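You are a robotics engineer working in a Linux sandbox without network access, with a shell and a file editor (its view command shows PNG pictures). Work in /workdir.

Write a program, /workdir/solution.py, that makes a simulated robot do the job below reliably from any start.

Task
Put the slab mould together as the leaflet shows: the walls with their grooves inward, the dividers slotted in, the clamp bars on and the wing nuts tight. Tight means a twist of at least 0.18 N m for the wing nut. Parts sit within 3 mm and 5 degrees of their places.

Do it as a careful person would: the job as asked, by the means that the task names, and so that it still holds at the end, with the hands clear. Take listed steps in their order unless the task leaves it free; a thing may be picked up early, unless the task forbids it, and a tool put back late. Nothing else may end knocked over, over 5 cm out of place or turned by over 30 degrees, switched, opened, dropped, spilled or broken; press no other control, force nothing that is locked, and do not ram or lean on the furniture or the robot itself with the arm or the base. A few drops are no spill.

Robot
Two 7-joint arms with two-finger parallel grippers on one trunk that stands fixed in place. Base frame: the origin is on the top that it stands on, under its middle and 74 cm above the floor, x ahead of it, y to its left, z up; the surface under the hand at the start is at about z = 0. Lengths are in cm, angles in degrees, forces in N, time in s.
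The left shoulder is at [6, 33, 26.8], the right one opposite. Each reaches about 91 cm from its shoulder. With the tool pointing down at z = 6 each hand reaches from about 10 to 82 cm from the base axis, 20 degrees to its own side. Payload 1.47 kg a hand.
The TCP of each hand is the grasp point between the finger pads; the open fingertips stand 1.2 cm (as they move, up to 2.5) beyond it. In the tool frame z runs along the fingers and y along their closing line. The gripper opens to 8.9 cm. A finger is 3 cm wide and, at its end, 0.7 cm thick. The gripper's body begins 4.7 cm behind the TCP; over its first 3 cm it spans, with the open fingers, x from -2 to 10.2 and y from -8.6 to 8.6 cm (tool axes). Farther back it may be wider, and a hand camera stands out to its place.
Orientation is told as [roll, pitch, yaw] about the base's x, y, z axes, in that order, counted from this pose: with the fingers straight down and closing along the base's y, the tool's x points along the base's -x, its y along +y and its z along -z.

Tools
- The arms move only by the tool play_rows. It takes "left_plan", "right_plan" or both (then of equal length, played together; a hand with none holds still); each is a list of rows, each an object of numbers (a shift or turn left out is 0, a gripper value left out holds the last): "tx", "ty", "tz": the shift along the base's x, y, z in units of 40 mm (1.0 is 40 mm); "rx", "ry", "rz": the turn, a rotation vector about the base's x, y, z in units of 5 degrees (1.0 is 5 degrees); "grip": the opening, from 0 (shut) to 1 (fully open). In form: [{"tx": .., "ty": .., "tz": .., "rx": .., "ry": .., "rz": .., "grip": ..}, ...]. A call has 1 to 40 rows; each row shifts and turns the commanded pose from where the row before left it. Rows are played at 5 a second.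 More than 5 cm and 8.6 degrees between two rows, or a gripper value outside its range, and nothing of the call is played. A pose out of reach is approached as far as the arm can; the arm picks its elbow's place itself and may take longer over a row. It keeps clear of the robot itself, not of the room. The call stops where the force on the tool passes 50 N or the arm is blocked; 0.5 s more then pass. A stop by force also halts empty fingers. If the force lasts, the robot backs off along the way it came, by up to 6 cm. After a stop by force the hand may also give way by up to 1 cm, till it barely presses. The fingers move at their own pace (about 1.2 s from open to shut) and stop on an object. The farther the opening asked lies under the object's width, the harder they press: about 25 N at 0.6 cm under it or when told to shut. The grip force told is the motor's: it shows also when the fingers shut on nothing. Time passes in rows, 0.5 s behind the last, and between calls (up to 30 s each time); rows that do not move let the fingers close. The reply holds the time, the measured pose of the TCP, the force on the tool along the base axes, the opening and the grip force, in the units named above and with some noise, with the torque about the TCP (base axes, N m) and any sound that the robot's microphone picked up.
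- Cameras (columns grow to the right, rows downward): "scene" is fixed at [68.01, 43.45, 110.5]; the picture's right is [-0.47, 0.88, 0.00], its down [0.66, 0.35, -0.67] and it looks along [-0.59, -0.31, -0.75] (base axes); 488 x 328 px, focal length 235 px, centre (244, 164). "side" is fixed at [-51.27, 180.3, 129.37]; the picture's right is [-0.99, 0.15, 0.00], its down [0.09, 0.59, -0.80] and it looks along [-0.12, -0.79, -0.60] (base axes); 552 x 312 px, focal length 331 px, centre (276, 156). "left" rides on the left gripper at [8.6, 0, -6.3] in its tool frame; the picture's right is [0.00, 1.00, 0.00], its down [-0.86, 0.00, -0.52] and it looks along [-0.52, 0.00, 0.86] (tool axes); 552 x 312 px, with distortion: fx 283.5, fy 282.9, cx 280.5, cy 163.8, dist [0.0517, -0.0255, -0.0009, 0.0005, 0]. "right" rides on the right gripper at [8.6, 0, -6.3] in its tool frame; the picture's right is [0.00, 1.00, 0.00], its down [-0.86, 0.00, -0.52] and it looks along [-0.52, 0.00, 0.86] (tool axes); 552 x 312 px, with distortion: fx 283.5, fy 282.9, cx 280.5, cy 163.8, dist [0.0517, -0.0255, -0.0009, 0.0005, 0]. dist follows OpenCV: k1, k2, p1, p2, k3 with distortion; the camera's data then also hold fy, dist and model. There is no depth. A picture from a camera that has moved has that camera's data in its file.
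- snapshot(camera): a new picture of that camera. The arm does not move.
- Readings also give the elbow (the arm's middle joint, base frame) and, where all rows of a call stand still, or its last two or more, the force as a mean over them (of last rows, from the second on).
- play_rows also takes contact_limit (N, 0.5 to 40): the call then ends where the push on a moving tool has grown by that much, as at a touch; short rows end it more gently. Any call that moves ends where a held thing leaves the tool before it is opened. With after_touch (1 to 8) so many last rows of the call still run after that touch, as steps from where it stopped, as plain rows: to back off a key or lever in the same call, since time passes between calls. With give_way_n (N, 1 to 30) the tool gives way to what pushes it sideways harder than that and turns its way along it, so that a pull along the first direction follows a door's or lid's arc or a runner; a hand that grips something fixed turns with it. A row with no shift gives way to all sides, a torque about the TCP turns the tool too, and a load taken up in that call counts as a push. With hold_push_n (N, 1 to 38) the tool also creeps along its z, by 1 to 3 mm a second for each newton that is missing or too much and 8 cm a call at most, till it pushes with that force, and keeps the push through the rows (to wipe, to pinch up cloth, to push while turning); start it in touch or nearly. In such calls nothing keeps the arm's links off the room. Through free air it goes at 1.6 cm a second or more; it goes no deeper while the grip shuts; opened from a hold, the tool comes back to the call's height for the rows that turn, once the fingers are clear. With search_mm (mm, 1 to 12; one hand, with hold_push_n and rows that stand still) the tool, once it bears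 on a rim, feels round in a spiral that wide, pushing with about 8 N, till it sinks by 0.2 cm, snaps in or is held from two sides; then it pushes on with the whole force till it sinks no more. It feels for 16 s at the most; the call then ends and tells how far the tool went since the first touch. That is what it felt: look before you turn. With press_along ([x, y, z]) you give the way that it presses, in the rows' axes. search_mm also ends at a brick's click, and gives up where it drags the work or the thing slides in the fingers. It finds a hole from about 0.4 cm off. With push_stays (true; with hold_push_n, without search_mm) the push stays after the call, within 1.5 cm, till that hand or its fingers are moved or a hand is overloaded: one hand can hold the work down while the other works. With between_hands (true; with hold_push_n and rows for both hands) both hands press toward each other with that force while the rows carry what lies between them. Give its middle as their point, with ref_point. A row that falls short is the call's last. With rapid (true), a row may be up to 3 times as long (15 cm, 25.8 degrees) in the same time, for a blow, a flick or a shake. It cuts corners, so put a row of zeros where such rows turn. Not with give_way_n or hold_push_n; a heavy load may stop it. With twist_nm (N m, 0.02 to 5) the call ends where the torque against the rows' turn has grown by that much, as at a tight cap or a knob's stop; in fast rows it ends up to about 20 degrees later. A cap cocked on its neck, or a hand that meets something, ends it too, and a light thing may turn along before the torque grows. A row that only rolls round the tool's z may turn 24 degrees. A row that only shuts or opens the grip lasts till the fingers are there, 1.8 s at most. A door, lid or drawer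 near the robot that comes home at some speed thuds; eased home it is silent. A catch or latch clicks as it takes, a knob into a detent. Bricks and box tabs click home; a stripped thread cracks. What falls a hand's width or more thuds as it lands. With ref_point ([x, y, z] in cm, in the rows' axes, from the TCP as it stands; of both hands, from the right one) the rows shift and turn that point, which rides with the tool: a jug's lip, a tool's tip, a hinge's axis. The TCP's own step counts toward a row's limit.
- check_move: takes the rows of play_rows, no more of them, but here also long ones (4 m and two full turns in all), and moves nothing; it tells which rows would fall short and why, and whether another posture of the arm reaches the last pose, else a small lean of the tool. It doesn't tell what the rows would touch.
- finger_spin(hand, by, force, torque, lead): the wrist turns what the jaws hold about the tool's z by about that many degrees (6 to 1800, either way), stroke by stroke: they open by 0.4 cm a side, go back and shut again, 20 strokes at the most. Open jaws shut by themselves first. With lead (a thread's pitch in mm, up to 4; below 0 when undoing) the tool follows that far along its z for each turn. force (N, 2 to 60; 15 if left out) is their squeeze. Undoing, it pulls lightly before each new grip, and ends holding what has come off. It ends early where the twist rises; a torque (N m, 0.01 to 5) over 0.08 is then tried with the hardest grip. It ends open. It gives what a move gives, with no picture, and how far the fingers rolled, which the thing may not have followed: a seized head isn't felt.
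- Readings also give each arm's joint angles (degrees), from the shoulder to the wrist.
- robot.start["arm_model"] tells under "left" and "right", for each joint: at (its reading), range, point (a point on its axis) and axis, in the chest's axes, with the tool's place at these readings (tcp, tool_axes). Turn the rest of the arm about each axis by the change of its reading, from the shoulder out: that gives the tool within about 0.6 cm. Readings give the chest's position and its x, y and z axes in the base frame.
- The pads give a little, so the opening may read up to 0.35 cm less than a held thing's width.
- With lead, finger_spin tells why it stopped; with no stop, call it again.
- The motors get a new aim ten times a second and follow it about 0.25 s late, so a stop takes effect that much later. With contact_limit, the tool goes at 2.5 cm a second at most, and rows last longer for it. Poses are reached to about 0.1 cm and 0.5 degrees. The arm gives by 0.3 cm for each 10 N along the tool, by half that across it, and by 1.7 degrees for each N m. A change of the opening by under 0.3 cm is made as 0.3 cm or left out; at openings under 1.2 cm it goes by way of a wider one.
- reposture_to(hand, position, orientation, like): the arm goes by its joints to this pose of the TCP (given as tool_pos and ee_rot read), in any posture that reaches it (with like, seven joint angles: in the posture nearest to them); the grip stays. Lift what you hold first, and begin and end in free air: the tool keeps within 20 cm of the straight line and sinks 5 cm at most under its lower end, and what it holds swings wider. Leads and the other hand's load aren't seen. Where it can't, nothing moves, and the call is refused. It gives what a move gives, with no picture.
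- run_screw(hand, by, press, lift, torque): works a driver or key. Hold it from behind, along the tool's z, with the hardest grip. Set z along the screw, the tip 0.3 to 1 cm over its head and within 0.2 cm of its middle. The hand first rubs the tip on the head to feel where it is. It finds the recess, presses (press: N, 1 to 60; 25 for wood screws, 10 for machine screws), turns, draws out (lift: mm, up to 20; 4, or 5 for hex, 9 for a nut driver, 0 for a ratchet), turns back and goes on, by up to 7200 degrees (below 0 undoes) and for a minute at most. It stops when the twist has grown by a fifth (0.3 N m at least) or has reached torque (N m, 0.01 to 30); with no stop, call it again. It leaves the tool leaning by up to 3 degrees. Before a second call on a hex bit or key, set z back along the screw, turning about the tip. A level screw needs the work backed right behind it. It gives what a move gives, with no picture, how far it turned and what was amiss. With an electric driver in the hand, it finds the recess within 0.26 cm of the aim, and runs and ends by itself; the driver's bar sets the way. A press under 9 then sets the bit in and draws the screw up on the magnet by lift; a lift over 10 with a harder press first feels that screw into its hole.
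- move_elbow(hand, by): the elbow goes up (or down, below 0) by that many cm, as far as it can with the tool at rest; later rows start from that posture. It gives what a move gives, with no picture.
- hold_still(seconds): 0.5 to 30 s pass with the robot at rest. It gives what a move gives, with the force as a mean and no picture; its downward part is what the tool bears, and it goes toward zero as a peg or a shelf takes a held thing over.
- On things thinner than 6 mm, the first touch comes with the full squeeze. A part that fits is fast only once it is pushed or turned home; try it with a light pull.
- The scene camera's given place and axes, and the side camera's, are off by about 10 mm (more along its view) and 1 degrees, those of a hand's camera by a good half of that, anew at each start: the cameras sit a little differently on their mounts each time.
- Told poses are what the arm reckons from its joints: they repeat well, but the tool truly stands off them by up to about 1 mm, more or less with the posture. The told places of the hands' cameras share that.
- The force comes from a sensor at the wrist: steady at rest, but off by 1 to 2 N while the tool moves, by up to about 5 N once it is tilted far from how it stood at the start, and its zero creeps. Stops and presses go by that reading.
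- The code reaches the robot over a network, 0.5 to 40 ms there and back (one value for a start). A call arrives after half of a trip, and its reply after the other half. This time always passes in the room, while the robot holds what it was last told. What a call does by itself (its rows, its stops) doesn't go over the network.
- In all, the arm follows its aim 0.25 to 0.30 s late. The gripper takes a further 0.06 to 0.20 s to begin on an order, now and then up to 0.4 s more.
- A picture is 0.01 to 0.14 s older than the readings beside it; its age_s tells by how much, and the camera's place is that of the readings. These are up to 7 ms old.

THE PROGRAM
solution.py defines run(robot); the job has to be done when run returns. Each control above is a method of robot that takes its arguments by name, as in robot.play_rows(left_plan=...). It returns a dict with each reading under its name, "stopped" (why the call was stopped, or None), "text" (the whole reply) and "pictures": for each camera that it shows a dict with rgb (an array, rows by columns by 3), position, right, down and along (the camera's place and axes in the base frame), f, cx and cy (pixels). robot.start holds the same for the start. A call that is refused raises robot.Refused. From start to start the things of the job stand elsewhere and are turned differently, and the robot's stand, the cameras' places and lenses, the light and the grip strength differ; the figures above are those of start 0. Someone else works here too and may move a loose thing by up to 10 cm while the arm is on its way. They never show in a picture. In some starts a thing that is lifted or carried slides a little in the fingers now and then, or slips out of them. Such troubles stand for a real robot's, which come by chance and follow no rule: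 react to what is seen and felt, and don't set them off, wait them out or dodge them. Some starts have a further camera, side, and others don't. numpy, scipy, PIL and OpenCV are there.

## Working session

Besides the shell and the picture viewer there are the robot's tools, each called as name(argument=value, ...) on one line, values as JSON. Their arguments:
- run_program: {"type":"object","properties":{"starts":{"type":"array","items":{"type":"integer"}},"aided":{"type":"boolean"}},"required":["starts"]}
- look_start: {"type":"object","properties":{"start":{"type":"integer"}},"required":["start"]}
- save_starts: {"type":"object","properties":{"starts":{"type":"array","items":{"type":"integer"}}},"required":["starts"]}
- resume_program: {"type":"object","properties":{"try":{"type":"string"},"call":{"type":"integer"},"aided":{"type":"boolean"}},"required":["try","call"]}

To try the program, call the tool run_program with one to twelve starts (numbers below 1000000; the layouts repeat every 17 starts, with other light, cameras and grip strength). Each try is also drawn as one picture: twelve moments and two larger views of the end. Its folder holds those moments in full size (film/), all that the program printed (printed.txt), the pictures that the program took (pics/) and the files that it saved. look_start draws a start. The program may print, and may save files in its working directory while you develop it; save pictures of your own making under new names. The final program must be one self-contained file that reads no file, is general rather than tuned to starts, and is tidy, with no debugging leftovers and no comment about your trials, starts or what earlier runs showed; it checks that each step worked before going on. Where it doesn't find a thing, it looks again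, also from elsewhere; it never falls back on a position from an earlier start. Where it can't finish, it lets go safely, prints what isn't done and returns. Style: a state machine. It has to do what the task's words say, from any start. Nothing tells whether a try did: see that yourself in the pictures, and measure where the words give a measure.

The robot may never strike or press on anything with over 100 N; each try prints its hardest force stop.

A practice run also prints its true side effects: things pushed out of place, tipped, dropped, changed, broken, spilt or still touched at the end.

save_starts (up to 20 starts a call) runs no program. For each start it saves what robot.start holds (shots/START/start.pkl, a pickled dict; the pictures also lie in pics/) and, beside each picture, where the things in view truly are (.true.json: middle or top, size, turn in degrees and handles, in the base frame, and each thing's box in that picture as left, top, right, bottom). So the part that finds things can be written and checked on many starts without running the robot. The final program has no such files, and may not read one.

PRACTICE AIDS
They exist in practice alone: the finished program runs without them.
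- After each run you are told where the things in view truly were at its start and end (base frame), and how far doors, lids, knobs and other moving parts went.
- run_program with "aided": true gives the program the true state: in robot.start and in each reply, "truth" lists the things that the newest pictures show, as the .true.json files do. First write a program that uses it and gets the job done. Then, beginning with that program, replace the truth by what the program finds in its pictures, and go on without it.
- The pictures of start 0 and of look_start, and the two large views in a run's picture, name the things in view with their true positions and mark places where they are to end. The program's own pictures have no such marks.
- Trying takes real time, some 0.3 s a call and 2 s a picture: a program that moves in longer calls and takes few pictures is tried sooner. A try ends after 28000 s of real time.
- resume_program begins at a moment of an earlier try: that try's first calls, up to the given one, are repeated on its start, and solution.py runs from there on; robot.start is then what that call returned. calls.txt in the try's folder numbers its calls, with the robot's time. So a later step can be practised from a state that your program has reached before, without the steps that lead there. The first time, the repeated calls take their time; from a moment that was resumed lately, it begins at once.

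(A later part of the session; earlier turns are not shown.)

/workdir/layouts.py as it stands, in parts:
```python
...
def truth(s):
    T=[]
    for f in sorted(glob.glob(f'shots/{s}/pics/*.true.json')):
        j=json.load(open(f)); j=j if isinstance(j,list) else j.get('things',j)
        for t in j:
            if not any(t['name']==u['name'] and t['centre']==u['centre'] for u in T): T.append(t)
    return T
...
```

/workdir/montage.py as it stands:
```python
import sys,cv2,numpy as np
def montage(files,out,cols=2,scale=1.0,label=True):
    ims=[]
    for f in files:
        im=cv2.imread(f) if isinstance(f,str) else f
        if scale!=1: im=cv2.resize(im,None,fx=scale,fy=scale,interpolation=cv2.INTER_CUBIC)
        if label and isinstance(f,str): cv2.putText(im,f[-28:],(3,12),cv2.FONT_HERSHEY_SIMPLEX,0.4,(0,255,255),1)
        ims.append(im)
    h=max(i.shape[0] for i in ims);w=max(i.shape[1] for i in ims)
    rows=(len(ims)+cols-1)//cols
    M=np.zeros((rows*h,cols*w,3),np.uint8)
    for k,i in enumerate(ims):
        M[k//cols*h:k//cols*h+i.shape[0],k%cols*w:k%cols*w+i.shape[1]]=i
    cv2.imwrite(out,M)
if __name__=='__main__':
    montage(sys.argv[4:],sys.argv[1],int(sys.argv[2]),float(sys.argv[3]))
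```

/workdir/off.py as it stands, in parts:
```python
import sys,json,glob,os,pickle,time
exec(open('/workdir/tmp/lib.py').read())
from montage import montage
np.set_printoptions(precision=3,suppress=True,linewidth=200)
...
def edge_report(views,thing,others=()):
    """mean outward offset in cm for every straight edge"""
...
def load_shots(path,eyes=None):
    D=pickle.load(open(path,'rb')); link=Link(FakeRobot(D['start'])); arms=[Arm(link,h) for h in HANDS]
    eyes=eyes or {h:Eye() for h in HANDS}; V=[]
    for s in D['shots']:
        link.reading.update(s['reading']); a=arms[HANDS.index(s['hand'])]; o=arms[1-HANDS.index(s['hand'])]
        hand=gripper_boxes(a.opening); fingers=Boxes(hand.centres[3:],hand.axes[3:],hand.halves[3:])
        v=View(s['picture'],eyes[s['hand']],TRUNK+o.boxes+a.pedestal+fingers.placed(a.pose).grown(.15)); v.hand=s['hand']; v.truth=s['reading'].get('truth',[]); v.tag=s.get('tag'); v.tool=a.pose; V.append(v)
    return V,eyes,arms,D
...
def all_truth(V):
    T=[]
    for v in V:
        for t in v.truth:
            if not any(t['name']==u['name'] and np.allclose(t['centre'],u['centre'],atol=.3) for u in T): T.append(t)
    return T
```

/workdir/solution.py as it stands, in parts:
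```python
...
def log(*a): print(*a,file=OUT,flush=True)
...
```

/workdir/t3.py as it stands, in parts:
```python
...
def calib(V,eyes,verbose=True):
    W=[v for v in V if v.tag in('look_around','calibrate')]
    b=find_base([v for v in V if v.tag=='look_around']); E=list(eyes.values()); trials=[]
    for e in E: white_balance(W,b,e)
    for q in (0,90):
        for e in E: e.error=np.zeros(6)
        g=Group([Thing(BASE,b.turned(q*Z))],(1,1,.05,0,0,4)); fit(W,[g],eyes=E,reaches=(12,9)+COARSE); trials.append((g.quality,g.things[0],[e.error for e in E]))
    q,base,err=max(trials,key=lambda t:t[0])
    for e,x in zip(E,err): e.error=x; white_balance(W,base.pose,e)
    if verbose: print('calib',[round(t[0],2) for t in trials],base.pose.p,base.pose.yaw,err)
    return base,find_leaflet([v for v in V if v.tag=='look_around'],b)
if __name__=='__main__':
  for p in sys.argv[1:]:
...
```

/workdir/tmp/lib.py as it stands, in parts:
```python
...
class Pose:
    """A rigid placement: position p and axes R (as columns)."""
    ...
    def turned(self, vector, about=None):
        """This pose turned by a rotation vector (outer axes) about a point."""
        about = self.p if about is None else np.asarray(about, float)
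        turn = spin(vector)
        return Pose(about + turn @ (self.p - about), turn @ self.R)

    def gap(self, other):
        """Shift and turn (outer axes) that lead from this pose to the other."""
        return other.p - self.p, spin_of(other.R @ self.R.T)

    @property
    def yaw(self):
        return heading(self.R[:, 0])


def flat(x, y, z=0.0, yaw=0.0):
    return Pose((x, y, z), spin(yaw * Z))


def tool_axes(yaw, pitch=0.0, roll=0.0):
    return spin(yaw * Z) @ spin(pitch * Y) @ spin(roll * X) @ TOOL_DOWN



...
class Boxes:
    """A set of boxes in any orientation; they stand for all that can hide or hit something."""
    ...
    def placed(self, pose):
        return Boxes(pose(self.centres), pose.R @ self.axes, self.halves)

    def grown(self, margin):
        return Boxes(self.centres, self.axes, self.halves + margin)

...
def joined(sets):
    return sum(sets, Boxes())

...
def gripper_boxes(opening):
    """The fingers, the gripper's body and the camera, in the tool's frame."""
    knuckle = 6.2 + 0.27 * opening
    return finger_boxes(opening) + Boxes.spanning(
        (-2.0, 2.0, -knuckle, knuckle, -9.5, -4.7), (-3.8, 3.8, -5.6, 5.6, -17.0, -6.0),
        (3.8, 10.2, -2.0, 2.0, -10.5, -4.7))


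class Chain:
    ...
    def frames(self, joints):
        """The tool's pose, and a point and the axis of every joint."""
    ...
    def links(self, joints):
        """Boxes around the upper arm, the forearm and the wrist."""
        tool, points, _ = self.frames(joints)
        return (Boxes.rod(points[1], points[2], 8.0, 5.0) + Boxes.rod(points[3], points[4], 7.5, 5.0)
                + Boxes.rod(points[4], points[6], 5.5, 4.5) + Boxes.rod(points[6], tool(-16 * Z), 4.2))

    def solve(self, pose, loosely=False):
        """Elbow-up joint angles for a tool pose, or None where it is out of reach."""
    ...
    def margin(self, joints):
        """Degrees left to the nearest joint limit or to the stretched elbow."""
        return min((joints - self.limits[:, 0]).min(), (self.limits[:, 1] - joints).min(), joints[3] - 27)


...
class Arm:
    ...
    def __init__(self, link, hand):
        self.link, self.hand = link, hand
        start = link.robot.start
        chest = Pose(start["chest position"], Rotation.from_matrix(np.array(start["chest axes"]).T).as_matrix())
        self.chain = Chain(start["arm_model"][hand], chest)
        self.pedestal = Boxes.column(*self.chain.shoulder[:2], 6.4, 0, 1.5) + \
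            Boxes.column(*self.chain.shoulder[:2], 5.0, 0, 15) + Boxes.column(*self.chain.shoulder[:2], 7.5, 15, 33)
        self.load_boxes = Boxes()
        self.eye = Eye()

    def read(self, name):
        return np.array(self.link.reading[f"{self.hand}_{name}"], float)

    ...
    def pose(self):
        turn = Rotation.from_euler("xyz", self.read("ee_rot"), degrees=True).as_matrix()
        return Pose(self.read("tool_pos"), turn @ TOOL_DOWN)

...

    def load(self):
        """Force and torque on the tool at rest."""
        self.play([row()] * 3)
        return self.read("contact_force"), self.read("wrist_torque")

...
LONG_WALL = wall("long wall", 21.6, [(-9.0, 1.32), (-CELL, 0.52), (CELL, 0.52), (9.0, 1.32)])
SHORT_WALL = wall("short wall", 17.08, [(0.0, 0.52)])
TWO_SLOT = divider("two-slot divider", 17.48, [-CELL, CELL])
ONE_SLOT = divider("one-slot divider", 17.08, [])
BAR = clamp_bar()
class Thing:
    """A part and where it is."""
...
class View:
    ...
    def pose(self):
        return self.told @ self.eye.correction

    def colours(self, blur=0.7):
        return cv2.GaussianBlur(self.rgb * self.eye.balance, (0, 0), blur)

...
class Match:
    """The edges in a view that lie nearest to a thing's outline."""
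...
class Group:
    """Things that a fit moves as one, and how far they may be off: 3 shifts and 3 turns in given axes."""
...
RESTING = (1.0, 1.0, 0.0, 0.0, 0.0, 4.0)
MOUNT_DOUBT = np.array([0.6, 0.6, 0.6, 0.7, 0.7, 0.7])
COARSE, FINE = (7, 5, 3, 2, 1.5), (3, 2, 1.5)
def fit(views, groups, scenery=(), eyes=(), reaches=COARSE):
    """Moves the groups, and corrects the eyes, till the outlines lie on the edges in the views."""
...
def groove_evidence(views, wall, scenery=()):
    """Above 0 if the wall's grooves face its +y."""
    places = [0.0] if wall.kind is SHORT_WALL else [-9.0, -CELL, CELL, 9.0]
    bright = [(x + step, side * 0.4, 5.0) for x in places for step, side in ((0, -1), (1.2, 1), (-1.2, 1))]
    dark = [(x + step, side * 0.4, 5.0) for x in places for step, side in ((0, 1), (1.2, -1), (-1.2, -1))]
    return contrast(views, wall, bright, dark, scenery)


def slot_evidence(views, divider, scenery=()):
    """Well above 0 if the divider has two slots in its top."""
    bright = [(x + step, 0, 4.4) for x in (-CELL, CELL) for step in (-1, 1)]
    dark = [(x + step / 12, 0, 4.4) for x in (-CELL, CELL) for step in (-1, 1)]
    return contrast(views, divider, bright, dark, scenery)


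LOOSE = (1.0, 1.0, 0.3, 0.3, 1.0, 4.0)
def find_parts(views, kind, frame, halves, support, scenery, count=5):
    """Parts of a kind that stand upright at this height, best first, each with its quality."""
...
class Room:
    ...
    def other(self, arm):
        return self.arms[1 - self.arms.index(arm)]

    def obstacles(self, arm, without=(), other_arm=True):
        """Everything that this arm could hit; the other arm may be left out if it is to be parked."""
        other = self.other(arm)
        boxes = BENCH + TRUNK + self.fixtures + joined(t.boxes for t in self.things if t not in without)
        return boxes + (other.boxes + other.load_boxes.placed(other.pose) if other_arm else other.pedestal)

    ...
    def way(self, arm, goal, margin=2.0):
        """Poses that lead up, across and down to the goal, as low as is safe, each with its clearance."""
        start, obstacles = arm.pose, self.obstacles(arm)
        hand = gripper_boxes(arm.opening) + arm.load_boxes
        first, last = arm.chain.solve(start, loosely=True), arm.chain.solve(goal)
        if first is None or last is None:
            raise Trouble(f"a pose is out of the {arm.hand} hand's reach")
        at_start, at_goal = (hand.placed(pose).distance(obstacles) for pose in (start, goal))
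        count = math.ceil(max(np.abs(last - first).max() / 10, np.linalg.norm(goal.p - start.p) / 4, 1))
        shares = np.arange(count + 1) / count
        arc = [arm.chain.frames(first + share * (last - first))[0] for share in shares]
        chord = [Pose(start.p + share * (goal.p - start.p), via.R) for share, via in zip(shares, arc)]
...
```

```bash
cd /workdir; sed -i 's/hand=gripper_boxes(a.opening); fingers=Boxes(hand.centres\[3:\],hand.axes\[3:\],hand.halves\[3:\])/fingers=finger_boxes(a.opening)/' off.py; python t3.py runs/012_start1/shots.pkl runs/012_start13/shots.pkl
```

```text
calib [0.36, 0.95] [ 60.19  -35.283  -0.046] 137.53875951561974 [array([ 0.167,  0.138,  0.766,  0.102, -0.327, -0.031]), array([ 0.397, -0.004,  0.58 ,  0.261,  0.149,  0.542])]
long wall 0.82 q 0.74 ev -0.22 [ 46.567 -17.06    0.806] 45.0 long wall [46.6, -17.0, 3.3] -135.0
long wall 0.80 q 0.77 ev -0.26 [ 50.103 -20.581   0.807] 45.0 long wall [50.1, -20.6, 3.3] -135.0
long wall 0.43 q 0.62 ev 0.00 [ 44.617 -19.009   0.821] 45.0 long wall [46.6, -17.0, 3.3] -135.0
long wall 0.40 q 0.65 ev -0.00 [ 41.426 -15.114   0.808] 45.0 short wall [43.1, -13.5, 3.3] -135.0
long wall 0.37 q 0.62 ev -0.00 [ 38.528 -10.941   0.817] 45.0 short wall [39.5, -10.0, 3.3] -135.0
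1.9723491668701172
short wall 0.83 q 0.94 ev -0.23 [39.487 -9.976  0.814] 45.0 short wall [39.5, -10.0, 3.3] -135.0
short wall 0.80 q 0.95 ev -0.25 [ 43.014 -13.52    0.806] 45.0 short wall [43.1, -13.5, 3.3] -135.0
short wall 0.38 q 0.87 ev 0.00 [ 50.219 -20.452   0.809] 45.0 long wall [50.1, -20.6, 3.3] -135.0
short wall 0.36 q 0.82 ev 0.00 [ 46.696 -16.931   0.809] 45.0 long wall [46.6, -17.0, 3.3] -135.0
short wall 0.30 q 0.71 ev 0.00 [ 45.851 -24.808   0.836] 45.0 long wall [50.1, -20.6, 3.3] -135.0
1.9683318138122559
one-slot divider 0.68 q 0.90 ev -0.01 [ 72.677 -54.384   0.748] 45.3 one-slot divider [72.7, -54.4, 3.0] -135.0
one-slot divider 0.68 q 0.82 ev -0.01 [ 75.258 -56.997   0.765] 45.3 one-slot divider [75.3, -57.0, 3.0] -135.0
one-slot divider 0.53 q 0.85 ev 0.58 [ 70.109 -51.765   0.744] 45.4 two-slot divider [70.0, -51.8, 3.0] -135.0
one-slot divider 0.31 q 0.21 ev -0.01 [ 83.03  -62.772   0.895] 41.5 clamp bar [80.3, -66.2, 1.4] -135.0
one-slot divider 0.25 q 0.18 ev 0.17 [ 89.835 -81.02    0.743] 130.2 clamp bar [80.3, -66.2, 1.4] -135.0
1.75547456741333
clamp bar 0.75 q 0.72 ev 0.00 [ 76.584 -62.538   0.692] 45.2 clamp bar [76.6, -62.6, 1.4] -135.0
clamp bar 0.49 q 0.74 ev 0.00 [ 80.197 -66.143   0.822] 44.8 clamp bar [80.3, -66.2, 1.4] -135.0
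clamp bar 0.14 q 0.68 ev 0.00 [ 75.53  -63.614   0.686] 45.2 clamp bar [76.6, -62.6, 1.4] -135.0
clamp bar 0.13 q 0.65 ev 0.00 [ 77.976 -61.144   0.674] 45.2 clamp bar [76.6, -62.6, 1.4] -135.0
clamp bar 0.12 q 0.60 ev 0.00 [ 73.699 -65.454   0.703] 45.2 clamp bar [76.6, -62.6, 1.4] -135.0
1.579296588897705
calib [0.31, 0.86] [30.037 27.883 -0.029] 89.08262456179204 [array([ 0.309, -0.512,  0.041,  0.329, -0.37 , -0.292]), array([ 0.133,  0.186, -1.808, -0.028, -0.086, -0.563])]
long wall 0.69 q 0.81 ev -0.25 [35.972 50.063  0.817] -0.0 long wall [35.9, 50.0, 3.3] -180.0
long wall 0.66 q 0.70 ev -0.24 [35.971 45.037  0.816] -0.1 long wall [35.9, 45.0, 3.3] -180.0
long wall 0.39 q 0.63 ev -0.01 [33.526 45.04   0.816] -0.1 long wall [35.9, 45.0, 3.3] -180.0
long wall 0.33 q 0.63 ev 0.01 [35.068 55.064  0.814] 0.0 short wall [35.9, 55.0, 3.3] -180.0
long wall 0.29 q 0.60 ev 0.03 [34.993 60.05   0.796] 0.0 short wall [35.9, 60.0, 3.3] -180.0
2.1381988525390625
short wall 0.77 q 0.95 ev -0.29 [35.967 60.05   0.803] 0.0 short wall [35.9, 60.0, 3.3] -180.0
short wall 0.76 q 0.98 ev -0.26 [35.954 55.062  0.817] 0.0 short wall [35.9, 55.0, 3.3] -180.0
short wall 0.34 q 0.90 ev 0.00 [36.166 50.062  0.82 ] -0.1 long wall [35.9, 50.0, 3.3] -180.0
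short wall 0.34 q 0.78 ev -0.00 [36.166 45.035  0.818] -0.1 long wall [35.9, 45.0, 3.3] -180.0
short wall 0.27 q 0.73 ev 0.00 [30.075 50.071  0.809] -0.0 long wall [35.9, 50.0, 3.3] -180.0
1.9608798027038574
one-slot divider 0.63 q 0.93 ev -0.00 [35.966  6.16   0.807] -0.1 one-slot divider [35.9, 6.1, 3.0] -180.0
one-slot divider 0.59 q 0.99 ev -0.01 [35.98   2.464  0.809] -0.0 one-slot divider [35.9, 2.4, 3.0] -180.0
one-slot divider 0.49 q 0.84 ev 0.58 [35.844  9.847  0.803] -0.1 two-slot divider [35.9, 9.8, 3.0] -180.0
one-slot divider 0.21 q 0.20 ev -0.04 [ 24.657 -24.391   1.06 ] -89.5 clamp bar [26.5, -10.7, 1.6] -167.0
one-slot divider 0.18 q 0.30 ev -0.00 [ 22.039 -25.752   0.902] -90.2 clamp bar [26.5, -10.7, 1.6] -167.0
1.889378309249878
clamp bar 0.64 q 0.91 ev 0.00 [32.923 -2.384  0.829] -0.1 clamp bar [32.9, -2.4, 1.4] -180.0
clamp bar 0.30 q 0.88 ev 0.00 [ 26.515 -10.602   0.999] 12.5 clamp bar [26.5, -10.7, 1.6] -167.0
clamp bar 0.13 q 0.77 ev 0.00 [34.45  -2.384  0.849] -0.0 clamp bar [32.9, -2.4, 1.4] -180.0
clamp bar 0.12 q 0.69 ev 0.00 [29.033 -2.379  0.823] -0.1 clamp bar [32.9, -2.4, 1.4] -180.0
clamp bar 0.10 q 0.64 ev 0.00 [38.052 -2.385  0.859] -0.0 clamp bar [32.9, -2.4, 1.4] -180.0
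1.859619140625
```

```bash
cd /workdir; cat > t4.py <<'E'
exec(open('t3.py').read().split("if __name__")[0])
def parts(V,base,leaf):
    bench=Pose(base.pose.p,leaf.R); out=[]
    W=[v for v in V if v.tag in('survey','calibrate','look_around')]
    for kind,x,n in((LONG_WALL,-28,2),(SHORT_WALL,-28,2),(ONE_SLOT,26,3),(BAR,30,2)):
        for s,q,th in find_parts(W,kind,bench@Pose((x,2,0)),(20,24),.8,[base],n):
            if kind.width==1.2 and groove_evidence(W,th)<0: th.pose=th.pose.turned(180*Z)
            if kind is ONE_SLOT and slot_evidence(W,th)>.2: th.kind=TWO_SLOT
            out.append(th)
    return out
if __name__=='__main__':
  for p in sys.argv[1:]:
    V,eyes,arms,D=load_shots(p); T=all_truth(V)
    base,leaf=calib(V,eyes); P=parts(V,base,leaf); E=list(eyes.values())
    MOUNT_DOUBT[2]=1.5
    G=[Group([base],(1,1,.3,0,0,4))]+[Group([t],LOOSE) for t in P]
    t=time.time(); fit(V,G,eyes=E,reaches=(5,)+FINE+FINE); print(time.time()-t,[e.error for e in E])
    for g in G: t=g.things[0]; print(t.kind.name,t.pose.p,'%.2f'%t.pose.yaw,t.pose.R[2,:2],'q %.2f'%g.quality,g.spread)
    for i,v in enumerate(V):
        c=v.colours(); M=[Match(v,c,t,joined(o.boxes for o in P+[base] if o is not t).grown(.15),2) for t in P+[base]]
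        off=np.concatenate([m.offset for m in M]); st=np.concatenate([m.strength for m in M])
        g=Group([Thing(t.kind,t.pose) for t in P+[base]],(1,1,1,0,0,2),frame=Pose(base.pose.p)); fit([v],[g],reaches=FINE)
        if len(off): print(i,v.hand,v.tag,len(off),'med %.2f'%np.median(abs(off[st>3])),g.total[[0,1,2,5]],g.spread[[0,1,2,5]])
    edge_report(V,base,P)
E
python t4.py runs/012_start13/shots.pkl
```

```text
calib [0.31, 0.86] [30.037 27.883 -0.029] 89.08262456179204 [array([ 0.309, -0.512,  0.041,  0.329, -0.37 , -0.292]), array([ 0.133,  0.186, -1.808, -0.028, -0.086, -0.563])]
5.735342264175415 [array([ 0.298, -0.481,  0.027,  0.371, -0.358, -0.326]), array([ 0.08 ,  0.176, -1.801, -0.043,  0.012, -0.566])]
base [30.034 27.881 -0.037] 89.10 [-0. -0.] q 0.83 [0.001 0.001 0.004 0.    0.    0.007]
long wall [35.969 50.092  0.82 ] -179.97 [-0.002 -0.004] q 0.97 [0.004 0.015 0.004 0.165 0.017 0.013]
long wall [35.973 45.052  0.825] -179.95 [-0.003  0.001] q 0.89 [0.004 0.015 0.004 0.169 0.019 0.015]
short wall [35.956 60.067  0.81 ] -179.93 [-0.003  0.001] q 0.96 [0.005 0.019 0.005 0.22  0.035 0.022]
short wall [35.951 55.082  0.818] -179.95 [-0.001 -0.002] q 0.98 [0.005 0.017 0.005 0.197 0.03  0.022]
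one-slot divider [35.955  6.158  0.802] -0.02 [0.005 0.001] q 0.90 [0.015 0.022 0.006 0.29  0.047 0.027]
one-slot divider [35.974  2.463  0.805] -0.01 [0.006 0.001] q 0.99 [0.024 0.023 0.006 0.293 0.053 0.028]
two-slot divider [35.881  9.847  0.799] -0.03 [0.004 0.001] q 0.81 [0.008 0.022 0.006 0.29  0.047 0.025]
clamp bar [32.929 -2.393  0.829] 0.00 [ 0.004 -0.008] q 0.97 [0.006 0.005 0.006 0.214 0.041 0.023]
clamp bar [ 26.527 -10.606   0.996] 12.51 [-0.009 -0.004] q 0.89 [0.009 0.006 0.009 0.23  0.057 0.036]
0 left look_around 250 med 0.62 [-0.103 -0.001  0.222 -0.222] [0.055 0.013 0.05  0.054]
1 left look_around 1139 med 0.25 [ 0.012 -0.042 -0.002 -0.097] [0.012 0.01  0.012 0.031]
2 left look_around 879 med 0.11 [ 0.035 -0.021 -0.053 -0.117] [0.019 0.017 0.021 0.031]
3 left look_around 3 med 0.91 [ 0.001  0.069 -0.056 -0.043] [1.    0.673 0.795 1.853]
5 right look_around 889 med 0.31 [-0.042  0.049  0.035 -0.041] [0.005 0.005 0.008 0.023]
6 right look_around 538 med 0.58 [-0.079  0.061 -0.046  0.116] [0.026 0.009 0.027 0.035]
7 right look_around 650 med 0.33 [-0.006  0.051 -0.006  0.028] [0.017 0.007 0.025 0.027]
8 right look_around 1458 med 0.13 [ 0.011  0.023 -0.    -0.019] [0.007 0.004 0.005 0.019]
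9 right look_around 1654 med 0.18 [-0.047  0.033 -0.021 -0.05 ] [0.005 0.005 0.007 0.024]
10 right calibrate 809 med 0.34 [-0.008  0.092  0.026 -0.   ] [0.003 0.008 0.007 0.023]
11 right calibrate 1431 med 0.22 [-0.025  0.026 -0.011  0.039] [0.004 0.002 0.002 0.013]
12 right calibrate 857 med 0.22 [-0.024  0.011 -0.047  0.023] [0.003 0.003 0.006 0.02 ]
13 right calibrate 1076 med 0.29 [ 0.044  0.02  -0.066 -0.016] [0.003 0.002 0.004 0.014]
14 right calibrate 987 med 0.24 [-0.014  0.029 -0.016 -0.034] [0.003 0.002 0.003 0.015]
15 left calibrate 831 med 0.79 [ 0.057 -0.106  0.05  -0.004] [0.003 0.004 0.005 0.019]
16 left calibrate 1225 med 0.54 [ 0.051 -0.066  0.038  0.057] [0.003 0.002 0.003 0.013]
17 left calibrate 1331 med 0.15 [-0.008 -0.011  0.021  0.04 ] [0.004 0.002 0.002 0.015]
18 left calibrate 793 med 0.38 [ 0.017 -0.103 -0.017 -0.006] [0.003 0.009 0.007 0.023]
19 left calibrate 1123 med 0.45 [-0.013 -0.126  0.003  0.001] [0.003 0.002 0.004 0.016]
20 left calibrate 644 med 0.68 [0.092 0.013 0.079 0.114] [0.003 0.003 0.005 0.021]
21 left calibrate 723 med 0.88 [-0.094 -0.042 -0.047  0.13 ] [0.002 0.003 0.004 0.018]
22 left survey 810 med 0.13 [ 0.033 -0.021 -0.025  0.07 ] [0.006 0.011 0.011 0.021]
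23 left survey 783 med 0.13 [-0.017  0.01  -0.028 -0.022] [0.008 0.003 0.006 0.017]
24 left survey 1087 med 0.19 [ 0.055 -0.017  0.013  0.082] [0.006 0.004 0.006 0.014]
25 left survey 1081 med 0.17 [ 0.038 -0.012 -0.021  0.059] [0.006 0.004 0.006 0.013]
26 left survey 1011 med 0.25 [-0.015 -0.025  0.035  0.158] [0.01  0.005 0.009 0.018]
27 left survey 1069 med 0.40 [-0.047 -0.054  0.001  0.059] [0.004 0.004 0.007 0.014]
28 right survey 824 med 0.13 [ 0.04  -0.013  0.018 -0.03 ] [0.012 0.008 0.011 0.021]
29 right survey 664 med 0.15 [-0.023 -0.006 -0.038  0.025] [0.012 0.003 0.01  0.02 ]
30 left nuts 443 med 0.17 [-0.024 -0.044 -0.056  0.01 ] [0.014 0.026 0.018 0.033]
31 left nuts 552 med 0.26 [-0.078  0.023 -0.01  -0.065] [0.013 0.005 0.01  0.02 ]
32 left nuts 179 med 0.21 [-0.041 -0.02  -0.004 -0.041] [0.031 0.044 0.045 0.059]
33 left nuts 219 med 0.15 [-0.014  0.006 -0.006 -0.05 ] [0.03  0.011 0.019 0.066]
34 left nuts 941 med 0.22 [ 0.086  0.037  0.021 -0.097] [0.022 0.007 0.01  0.032]
35 left nuts 402 med 0.94 [ 0.09  -0.029 -0.043  0.053] [0.007 0.005 0.02  0.02 ]
36 left nuts 497 med 0.21 [-0.004 -0.115  0.006 -0.043] [0.006 0.005 0.008 0.029]
37 left nuts 457 med 1.03 [-0.143 -0.132 -0.005 -0.031] [0.012 0.005 0.012 0.038]
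  n [-1.  0.] at -10.9 z 2.8 N 260 cm 0.077 px 0.58 mad 0.41
  n [-1.  0.] at 7.47 z 2.8 N 105 cm 0.001 px 0.01 mad 0.27
  n [-1.  0.] at 8.36 z 2.6 N 752 cm 0.000 px 0.01 mad 0.31
  n [-1.  0.] at 11.78 z 2.8 N 227 cm 0.030 px 0.32 mad 0.57
  n [-1.  0.] at 12.16 z 2.0 N 1280 cm 0.009 px 0.06 mad 0.45
  n [ 0. -1.] at -9.49 z 2.8 N 587 cm 0.008 px 0.05 mad 0.16
  n [ 0. -1.] at -7.83 z 2.8 N 102 cm -0.001 px -0.01 mad 0.14
  n [ 0. -1.] at 8.16 z 2.6 N 861 cm -0.007 px -0.06 mad 0.26
  n [ 0. -1.] at 9.77 z 2.8 N 106 cm 0.040 px 0.41 mad 0.40
  n [ 0. -1.] at 10.23 z 2.8 N 738 cm -0.000 px -0.00 mad 0.35
  n [ 0. -1.] at 12.36 z 2.0 N 1194 cm 0.003 px 0.02 mad 0.32
  n [0. 1.] at -9.49 z 2.8 N 436 cm 0.006 px 0.05 mad 0.22
  n [0. 1.] at -7.83 z 2.8 N 101 cm -0.013 px -0.12 mad 0.26
  n [0. 1.] at 8.16 z 2.6 N 1235 cm 0.016 px 0.12 mad 0.23
  n [0. 1.] at 9.77 z 2.8 N 210 cm 0.034 px 0.25 mad 0.31
  n [0. 1.] at 10.23 z 2.8 N 1117 cm -0.004 px -0.03 mad 0.32
  n [0. 1.] at 12.36 z 2.0 N 1949 cm -0.006 px -0.04 mad 0.24
  n [1. 0.] at -10.9 z 2.8 N 207 cm -0.032 px -0.24 mad 0.58
  n [1. 0.] at 7.47 z 2.8 N 111 cm 0.003 px 0.03 mad 0.24
  n [1. 0.] at 8.36 z 2.6 N 943 cm 0.028 px 0.23 mad 0.22
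  n [1. 0.] at 11.78 z 2.8 N 302 cm -0.041 px -0.32 mad 0.43
  n [1. 0.] at 12.16 z 2.0 N 1671 cm 0.012 px 0.09 mad 0.26
```

```bash
cd /workdir; python - <<'E'
exec(open('off.py').read())
V,eyes,arms,D=load_shots('runs/012_start13/shots.pkl')
montage([V[i].rgb[...,::-1].copy() for i in (22,23,24,26,27,28,29,31,33)],'tmp/m1.png',3,1.2)
from layouts import truth
for s in range(17):
    print(s,[(t['centre'][2],t['yaw'],t['tilt'],t['foot_top_z']) for t in truth(s) if t['name']=='clamp bar'],[(t['centre'][2],t['tilt']) for t in truth(s) if t['name']=='wing nut'])
E
```

```text
0 [(1.4, -180.0, 0, [0.8, 2.0]), (1.4, -180.0, 0, [0.8, 2.0])] [(0.6, 115), (0.6, 115), (0.6, 115)]
1 [(1.4, -135.0, 0, [0.8, 2.0]), (1.4, -135.0, 0, [0.8, 2.0])] [(0.6, 102), (0.6, 115), (0.6, 115)]
2 [(1.4, -177.0, 0, [0.8, 2.0]), (1.4, -177.0, 0, [0.8, 2.0])] [(0.6, 115)]
3 [(1.4, -180.0, 0, [0.8, 2.0]), (1.4, 11.0, 0, [0.8, 2.0])] [(0.6, 115)]
4 [(1.4, -180.0, 0, [0.8, 2.0]), (1.4, -180.0, 0, [0.8, 2.0])] []
5 [(1.4, -6.0, 0, [0.8, 2.0]), (1.4, -174.0, 0, [0.8, 2.0])] [(0.6, 102)]
6 [(1.4, -180.0, 0, [0.8, 2.0]), (1.4, -180.0, 0, [0.8, 2.0])] [(0.6, 115)]
7 [(1.4, 179.0, 0, [0.8, 2.0]), (1.5, 12.0, 1, [0.7, 2.4])] [(0.9, 133)]
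8 [(1.4, 178.0, 0, [0.8, 2.0]), (1.4, 178.0, 0, [0.8, 2.0])] [(0.6, 115)]
9 [(1.4, -180.0, 0, [0.8, 2.0]), (1.4, -180.0, 0, [0.8, 2.0])] [(0.6, 102), (0.6, 115)]
10 [(1.4, -180.0, 0, [0.8, 2.0]), (1.4, -180.0, 0, [0.8, 2.0])] [(0.6, 102), (0.6, 115), (0.6, 115), (0.6, 115)]
11 [(1.4, 180.0, 0, [0.8, 2.0]), (1.4, 180.0, 0, [0.8, 2.0])] []
12 [(1.4, -177.0, 0, [0.8, 2.0]), (1.6, -163.0, 3, [0.8, 2.4])] [(0.6, 102), (0.6, 115), (0.6, 115), (0.6, 115)]
13 [(1.4, -180.0, 0, [0.8, 2.0]), (1.6, -167.0, 3, [0.8, 2.4])] [(0.6, 102), (1.4, 103), (1.4, 103), (0.6, 115)]
14 [(1.4, 178.0, 0, [0.8, 2.0]), (1.4, -174.0, 0, [0.8, 2.0])] [(0.6, 115)]
15 [(1.4, -178.0, 0, [0.8, 2.0]), (1.4, -178.0, 0, [0.8, 2.0])] [(0.6, 115)]
16 [(1.4, -180.0, 0, [0.8, 2.0]), (1.4, 178.0, 0, [0.8, 2.0])] []
```

View /workdir/tmp/m1.png

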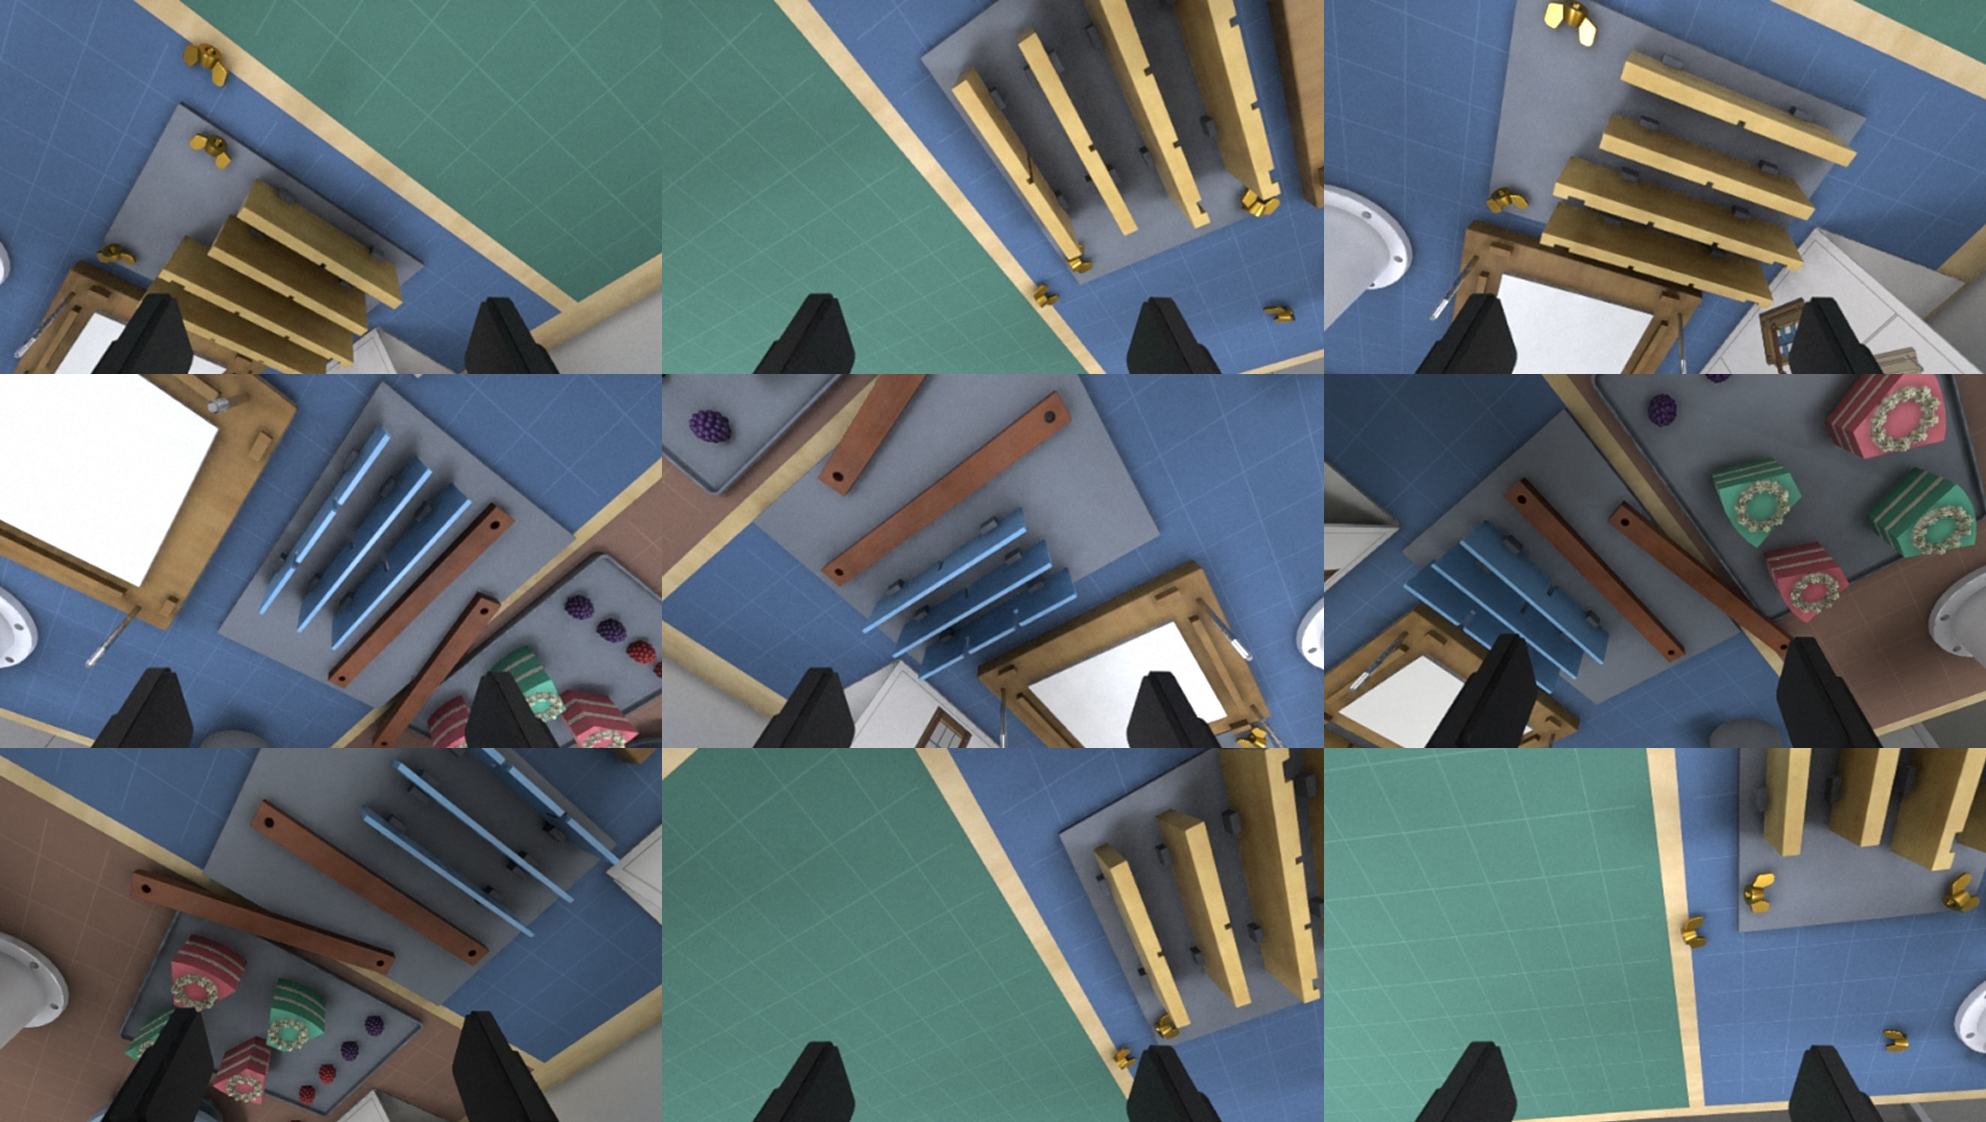

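```bash
cd /workdir; python - <<'E'
exec(open('off.py').read())
V,eyes,arms,D=load_shots('runs/012_start1/shots.pkl')
a=arms[1]; print(a.chain.shoulder, a.chain.limits.T)
j=np.array([0,0,0,90,0,90,0.]); t,P,A=a.chain.frames(j); print(P,t.p)
for name,c,h in (('bar2',(80.3,-66.2),3.4),('bar1',(76.6,-62.6),3.4),('div3',(75.3,-57.0),5.5),('div2',(72.7,-54.4),5.5),('div1',(70,-51.8),5.5)):
  part=flat(*c,0,45)
  for yaw in (0,180):
    for roll in (0,6,12):
      out=[]
      for off in (4.5,0,-4.5,-9):
        best=None
        for pitch in (0,-10,10,-20,20,-30,30,-40,40):
          for r in {roll,-roll}:
            tip=part([off,0,h-2.5]); R=part.R@tool_axes(yaw,pitch,r); pose=Pose(tip-2.5*R[:,2],R)
            q=a.chain.solve(pose,True)
            if q is not None and a.chain.margin(q)>-15 and (best is None or q[3]>best[0]+3): best=(round(q[3]),pitch,r,round(q[6]))
        out.append(best)
      print(name,yaw,roll,out)
E
```

```text
[  6.   -32.98  26.81] [[-175. -116. -175.   -3. -175.  -95. -175.]
 [ 175.  118.  175.  181.  175.  178.  175.]]
[[  6.    -32.98   26.81 ]
 [  6.    -32.98   26.81 ]
 [  6.005 -32.98   56.111]
 [ 11.25  -32.972  56.11 ]
 [ 45.495 -32.977  63.867]
 [ 45.495 -32.977  63.867]
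 [ 53.103 -32.974  54.159]] [ 53.103 -32.97   39.179]
bar2 0 0 [None, None, None, None]
bar2 0 6 [None, None, None, None]
bar2 0 12 [None, (31, -40, -12, 84), (39, -30, -12, 87), (45, -30, -12, 81)]
bar2 180 0 [None, None, None, None]
bar2 180 6 [None, None, None, None]
bar2 180 12 [None, (31, 40, 12, -96), (39, 30, 12, -93), (42, 20, 12, -89)]
bar1 0 0 [None, (33, -40, 0, 84), (39, -30, 0, 87), (44, -30, 0, 83)]
bar1 0 6 [(49, -40, -6, 81), (53, -30, -6, 87), (58, -30, -6, 82), (60, -20, -6, 88)]
bar1 0 12 [(59, -30, -12, 88), (65, -30, -12, 82), (68, -20, -12, 90), (72, -30, -12, 72)]
bar1 180 0 [None, (33, 40, 0, -96), (39, 30, 0, -93), (44, 30, 0, -97)]
bar1 180 6 [(49, 40, 6, -99), (53, 30, 6, -93), (58, 30, 6, -98), (60, 20, 6, -92)]
bar1 180 12 [(59, 30, 12, -92), (65, 30, 12, -98), (68, 20, 12, -90), (72, 30, 12, -108)]
div3 0 0 [(59, -40, 0, 81), (64, -40, 0, 77), (67, -30, 0, 84), (68, -20, 0, 90)]
div3 0 6 [(69, -40, -6, 76), (73, -30, -6, 85), (77, -30, -6, 80), (79, -20, -6, 88)]
div3 0 12 [(75, -30, -12, 87), (82, -40, -12, 66), (83, -20, -12, 92), (85, -10, -12, 102)]
div3 180 0 [(59, 40, 0, -99), (64, 40, 0, -103), (67, 30, 0, -96), (68, 20, 0, -90)]
div3 180 6 [(69, 40, 6, -104), (73, 30, 6, -95), (77, 30, 6, -100), (79, 20, 6, -92)]
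div3 180 12 [(75, 30, 12, -93), (82, 40, 12, -114), (83, 20, 12, -88), (85, 10, 12, -78)]
div2 0 0 [(71, -30, 0, 89), (77, -30, 0, 84), (82, -40, 0, 68), (82, -20, 0, 88)]
div2 0 6 [(80, -30, -6, 86), (86, -40, -6, 67), (87, -20, -6, 91), (92, -30, -6, 72)]
div2 0 12 [(87, -40, -12, 65), (90, -20, -12, 96), (94, -20, -12, 89), (96, -10, -12, 102)]
div2 180 0 [(71, 30, 0, -91), (77, 30, 0, -96), (82, 40, 0, -112), (82, 20, 0, -92)]
div2 180 6 [(80, 30, 6, -94), (86, 40, 6, -113), (87, 20, 6, -89), (92, 30, 6, -108)]
div2 180 12 [(87, 40, 12, -115), (90, 20, 12, -84), (94, 20, 12, -91), (96, 10, 12, -78)]
div1 0 0 [(84, -30, 0, 86), (89, -30, 0, 81), (90, -20, 0, 91), (95, -30, 0, 73)]
div1 0 6 [(92, -40, -6, 66), (96, -40, -6, 62), (98, -20, -6, 89), (99, -10, -6, 100)]
div1 0 12 [(94, -20, -12, 101), (100, -20, -12, 94), (102, -10, -12, 108), (106, -10, -12, 102)]
div1 180 0 [(84, 30, 0, -94), (89, 30, 0, -99), (90, 20, 0, -89), (95, 30, 0, -107)]
div1 180 6 [(92, 40, 6, -114), (96, 40, 6, -118), (98, 20, 6, -91), (99, 10, 6, -80)]
div1 180 12 [(94, 20, 12, -79), (100, 20, 12, -86), (102, 10, 12, -72), (106, 10, 12, -78)]
```

```bash
cd /workdir; cat > build.sh <<'E'
#!/bin/bash
# usage: build.sh [extra dev files]; without extras: the final program (log lines stripped)
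cd /workdir
if [ $# -eq 0 ]; then cat src/*.py | grep -v '^\s*log(' > solution.py; else cat src/*.py "$@" > solution.py; fi
cat src/*.py > tmp/lib.py
E
python - <<'E'
import re
def sub(f,a,b,n=1):
    s=open(f).read(); assert a in s,(f,a); open(f,'w').write(s.replace(a,b) if n==0 else s.replace(a,b,n))
sub('src/e_camera.py','MOUNT_DOUBT = np.array([0.6, 0.6, 0.6, 0.7, 0.7, 0.7])','MOUNT_DOUBT = np.array([0.6, 0.6, 1.2, 0.7, 0.7, 0.7])')
# arm: held thing
sub('src/c_arm.py','''        self.load_boxes = Boxes()
''','''        self.held = None
''')
sub('src/c_arm.py','''    @property
    def boxes(self):
        """The whole arm as it stands now."""
        hand = gripper_boxes(self.opening).placed(self.pose)
        return self.pedestal + self.chain.links(self.read("joint angles")) + hand
''','''    @property
    def hand_boxes(self):
        """The gripper and what it holds, in the tool's frame."""
        return gripper_boxes(self.opening) + (self.held.boxes if self.held else Boxes())

    @property
    def boxes(self):
        """The whole arm as it stands now."""
        return self.pedestal + self.chain.links(self.read("joint angles")) + self.hand_boxes.placed(self.pose)
''')
sub('src/c_arm.py','def load(self):','def wrench(self):')
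sub('src/g_room.py','other.boxes + other.load_boxes.placed(other.pose) if','other.boxes if')
sub('src/g_room.py','gripper_boxes(arm.opening) + arm.load_boxes','arm.hand_boxes',0)
sub('off.py',"exec(open('/workdir/tmp/lib.py').read())","exec(open('/workdir/tmp/lib.py').read())\nlog=print")
E
cat runs/009_start0/calls.txt | sed -n 1,5p; grep -n "contact_limit\|touch" runs/00[4-9]_start0/out.txt | head -5; sed -n 1,200p exp3.py | head -80
```

```text
1 2.6 s reposture_to
2 5.5 s reposture_to
3 7.3 s play_rows
4 9.5 s play_rows
5 9.5 s snapshot
runs/008_start0/out.txt:5:touch left [36.73 36.69  2.35] [ -0.1   0.  159.2] [ -5.6  -2.6  -1.3 161.8  -0.3  20.7 -27.4] F [ 0.  -0.2  0.4] T [ 0.03 -0.02  0.  ] w 4.56 0.0
runs/009_start0/out.txt:7:touch right [ 37.6  -15.31  12.74] [  0.   0. -60.] [ 28.7 -11.7   0.6 147.5   0.2  44.3 -91. ] F [-0.3  0.3  0.2] T [ 0.06 -0.01  0.  ] w 0.37 22.9

def run(robot):
    link=Link(robot); arms=[Arm(link,h) for h in HANDS]; shots=[]
    for arm in arms:
        home=arm.pose.at_height(38); az=heading(home.p-arm.chain.shoulder)
        rolls=[30,102,174,246,318]
        if (-az)%360>180: rolls=[360-r for r in rolls]
        for k,r in enumerate(rolls):
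            goal=Pose(home.p,tool_axes(az+r))
            if k==0: arm.line(home); arm.reposture(goal)
            else: arm.line(goal)
            st('at',arm); arm.straighten(); st('  ',arm)
            r=link.call('snapshot',camera=arm.hand)
            shots.append(dict(hand=arm.hand,picture=r['pictures'][arm.hand],reading={k:v for k,v in link.reading.items() if k not in('pictures','text')}))
    pickle.dump(dict(shots=shots,start={k:v for k,v in robot.start.items() if k!='pictures'}),open('shots.pkl','wb'))
```

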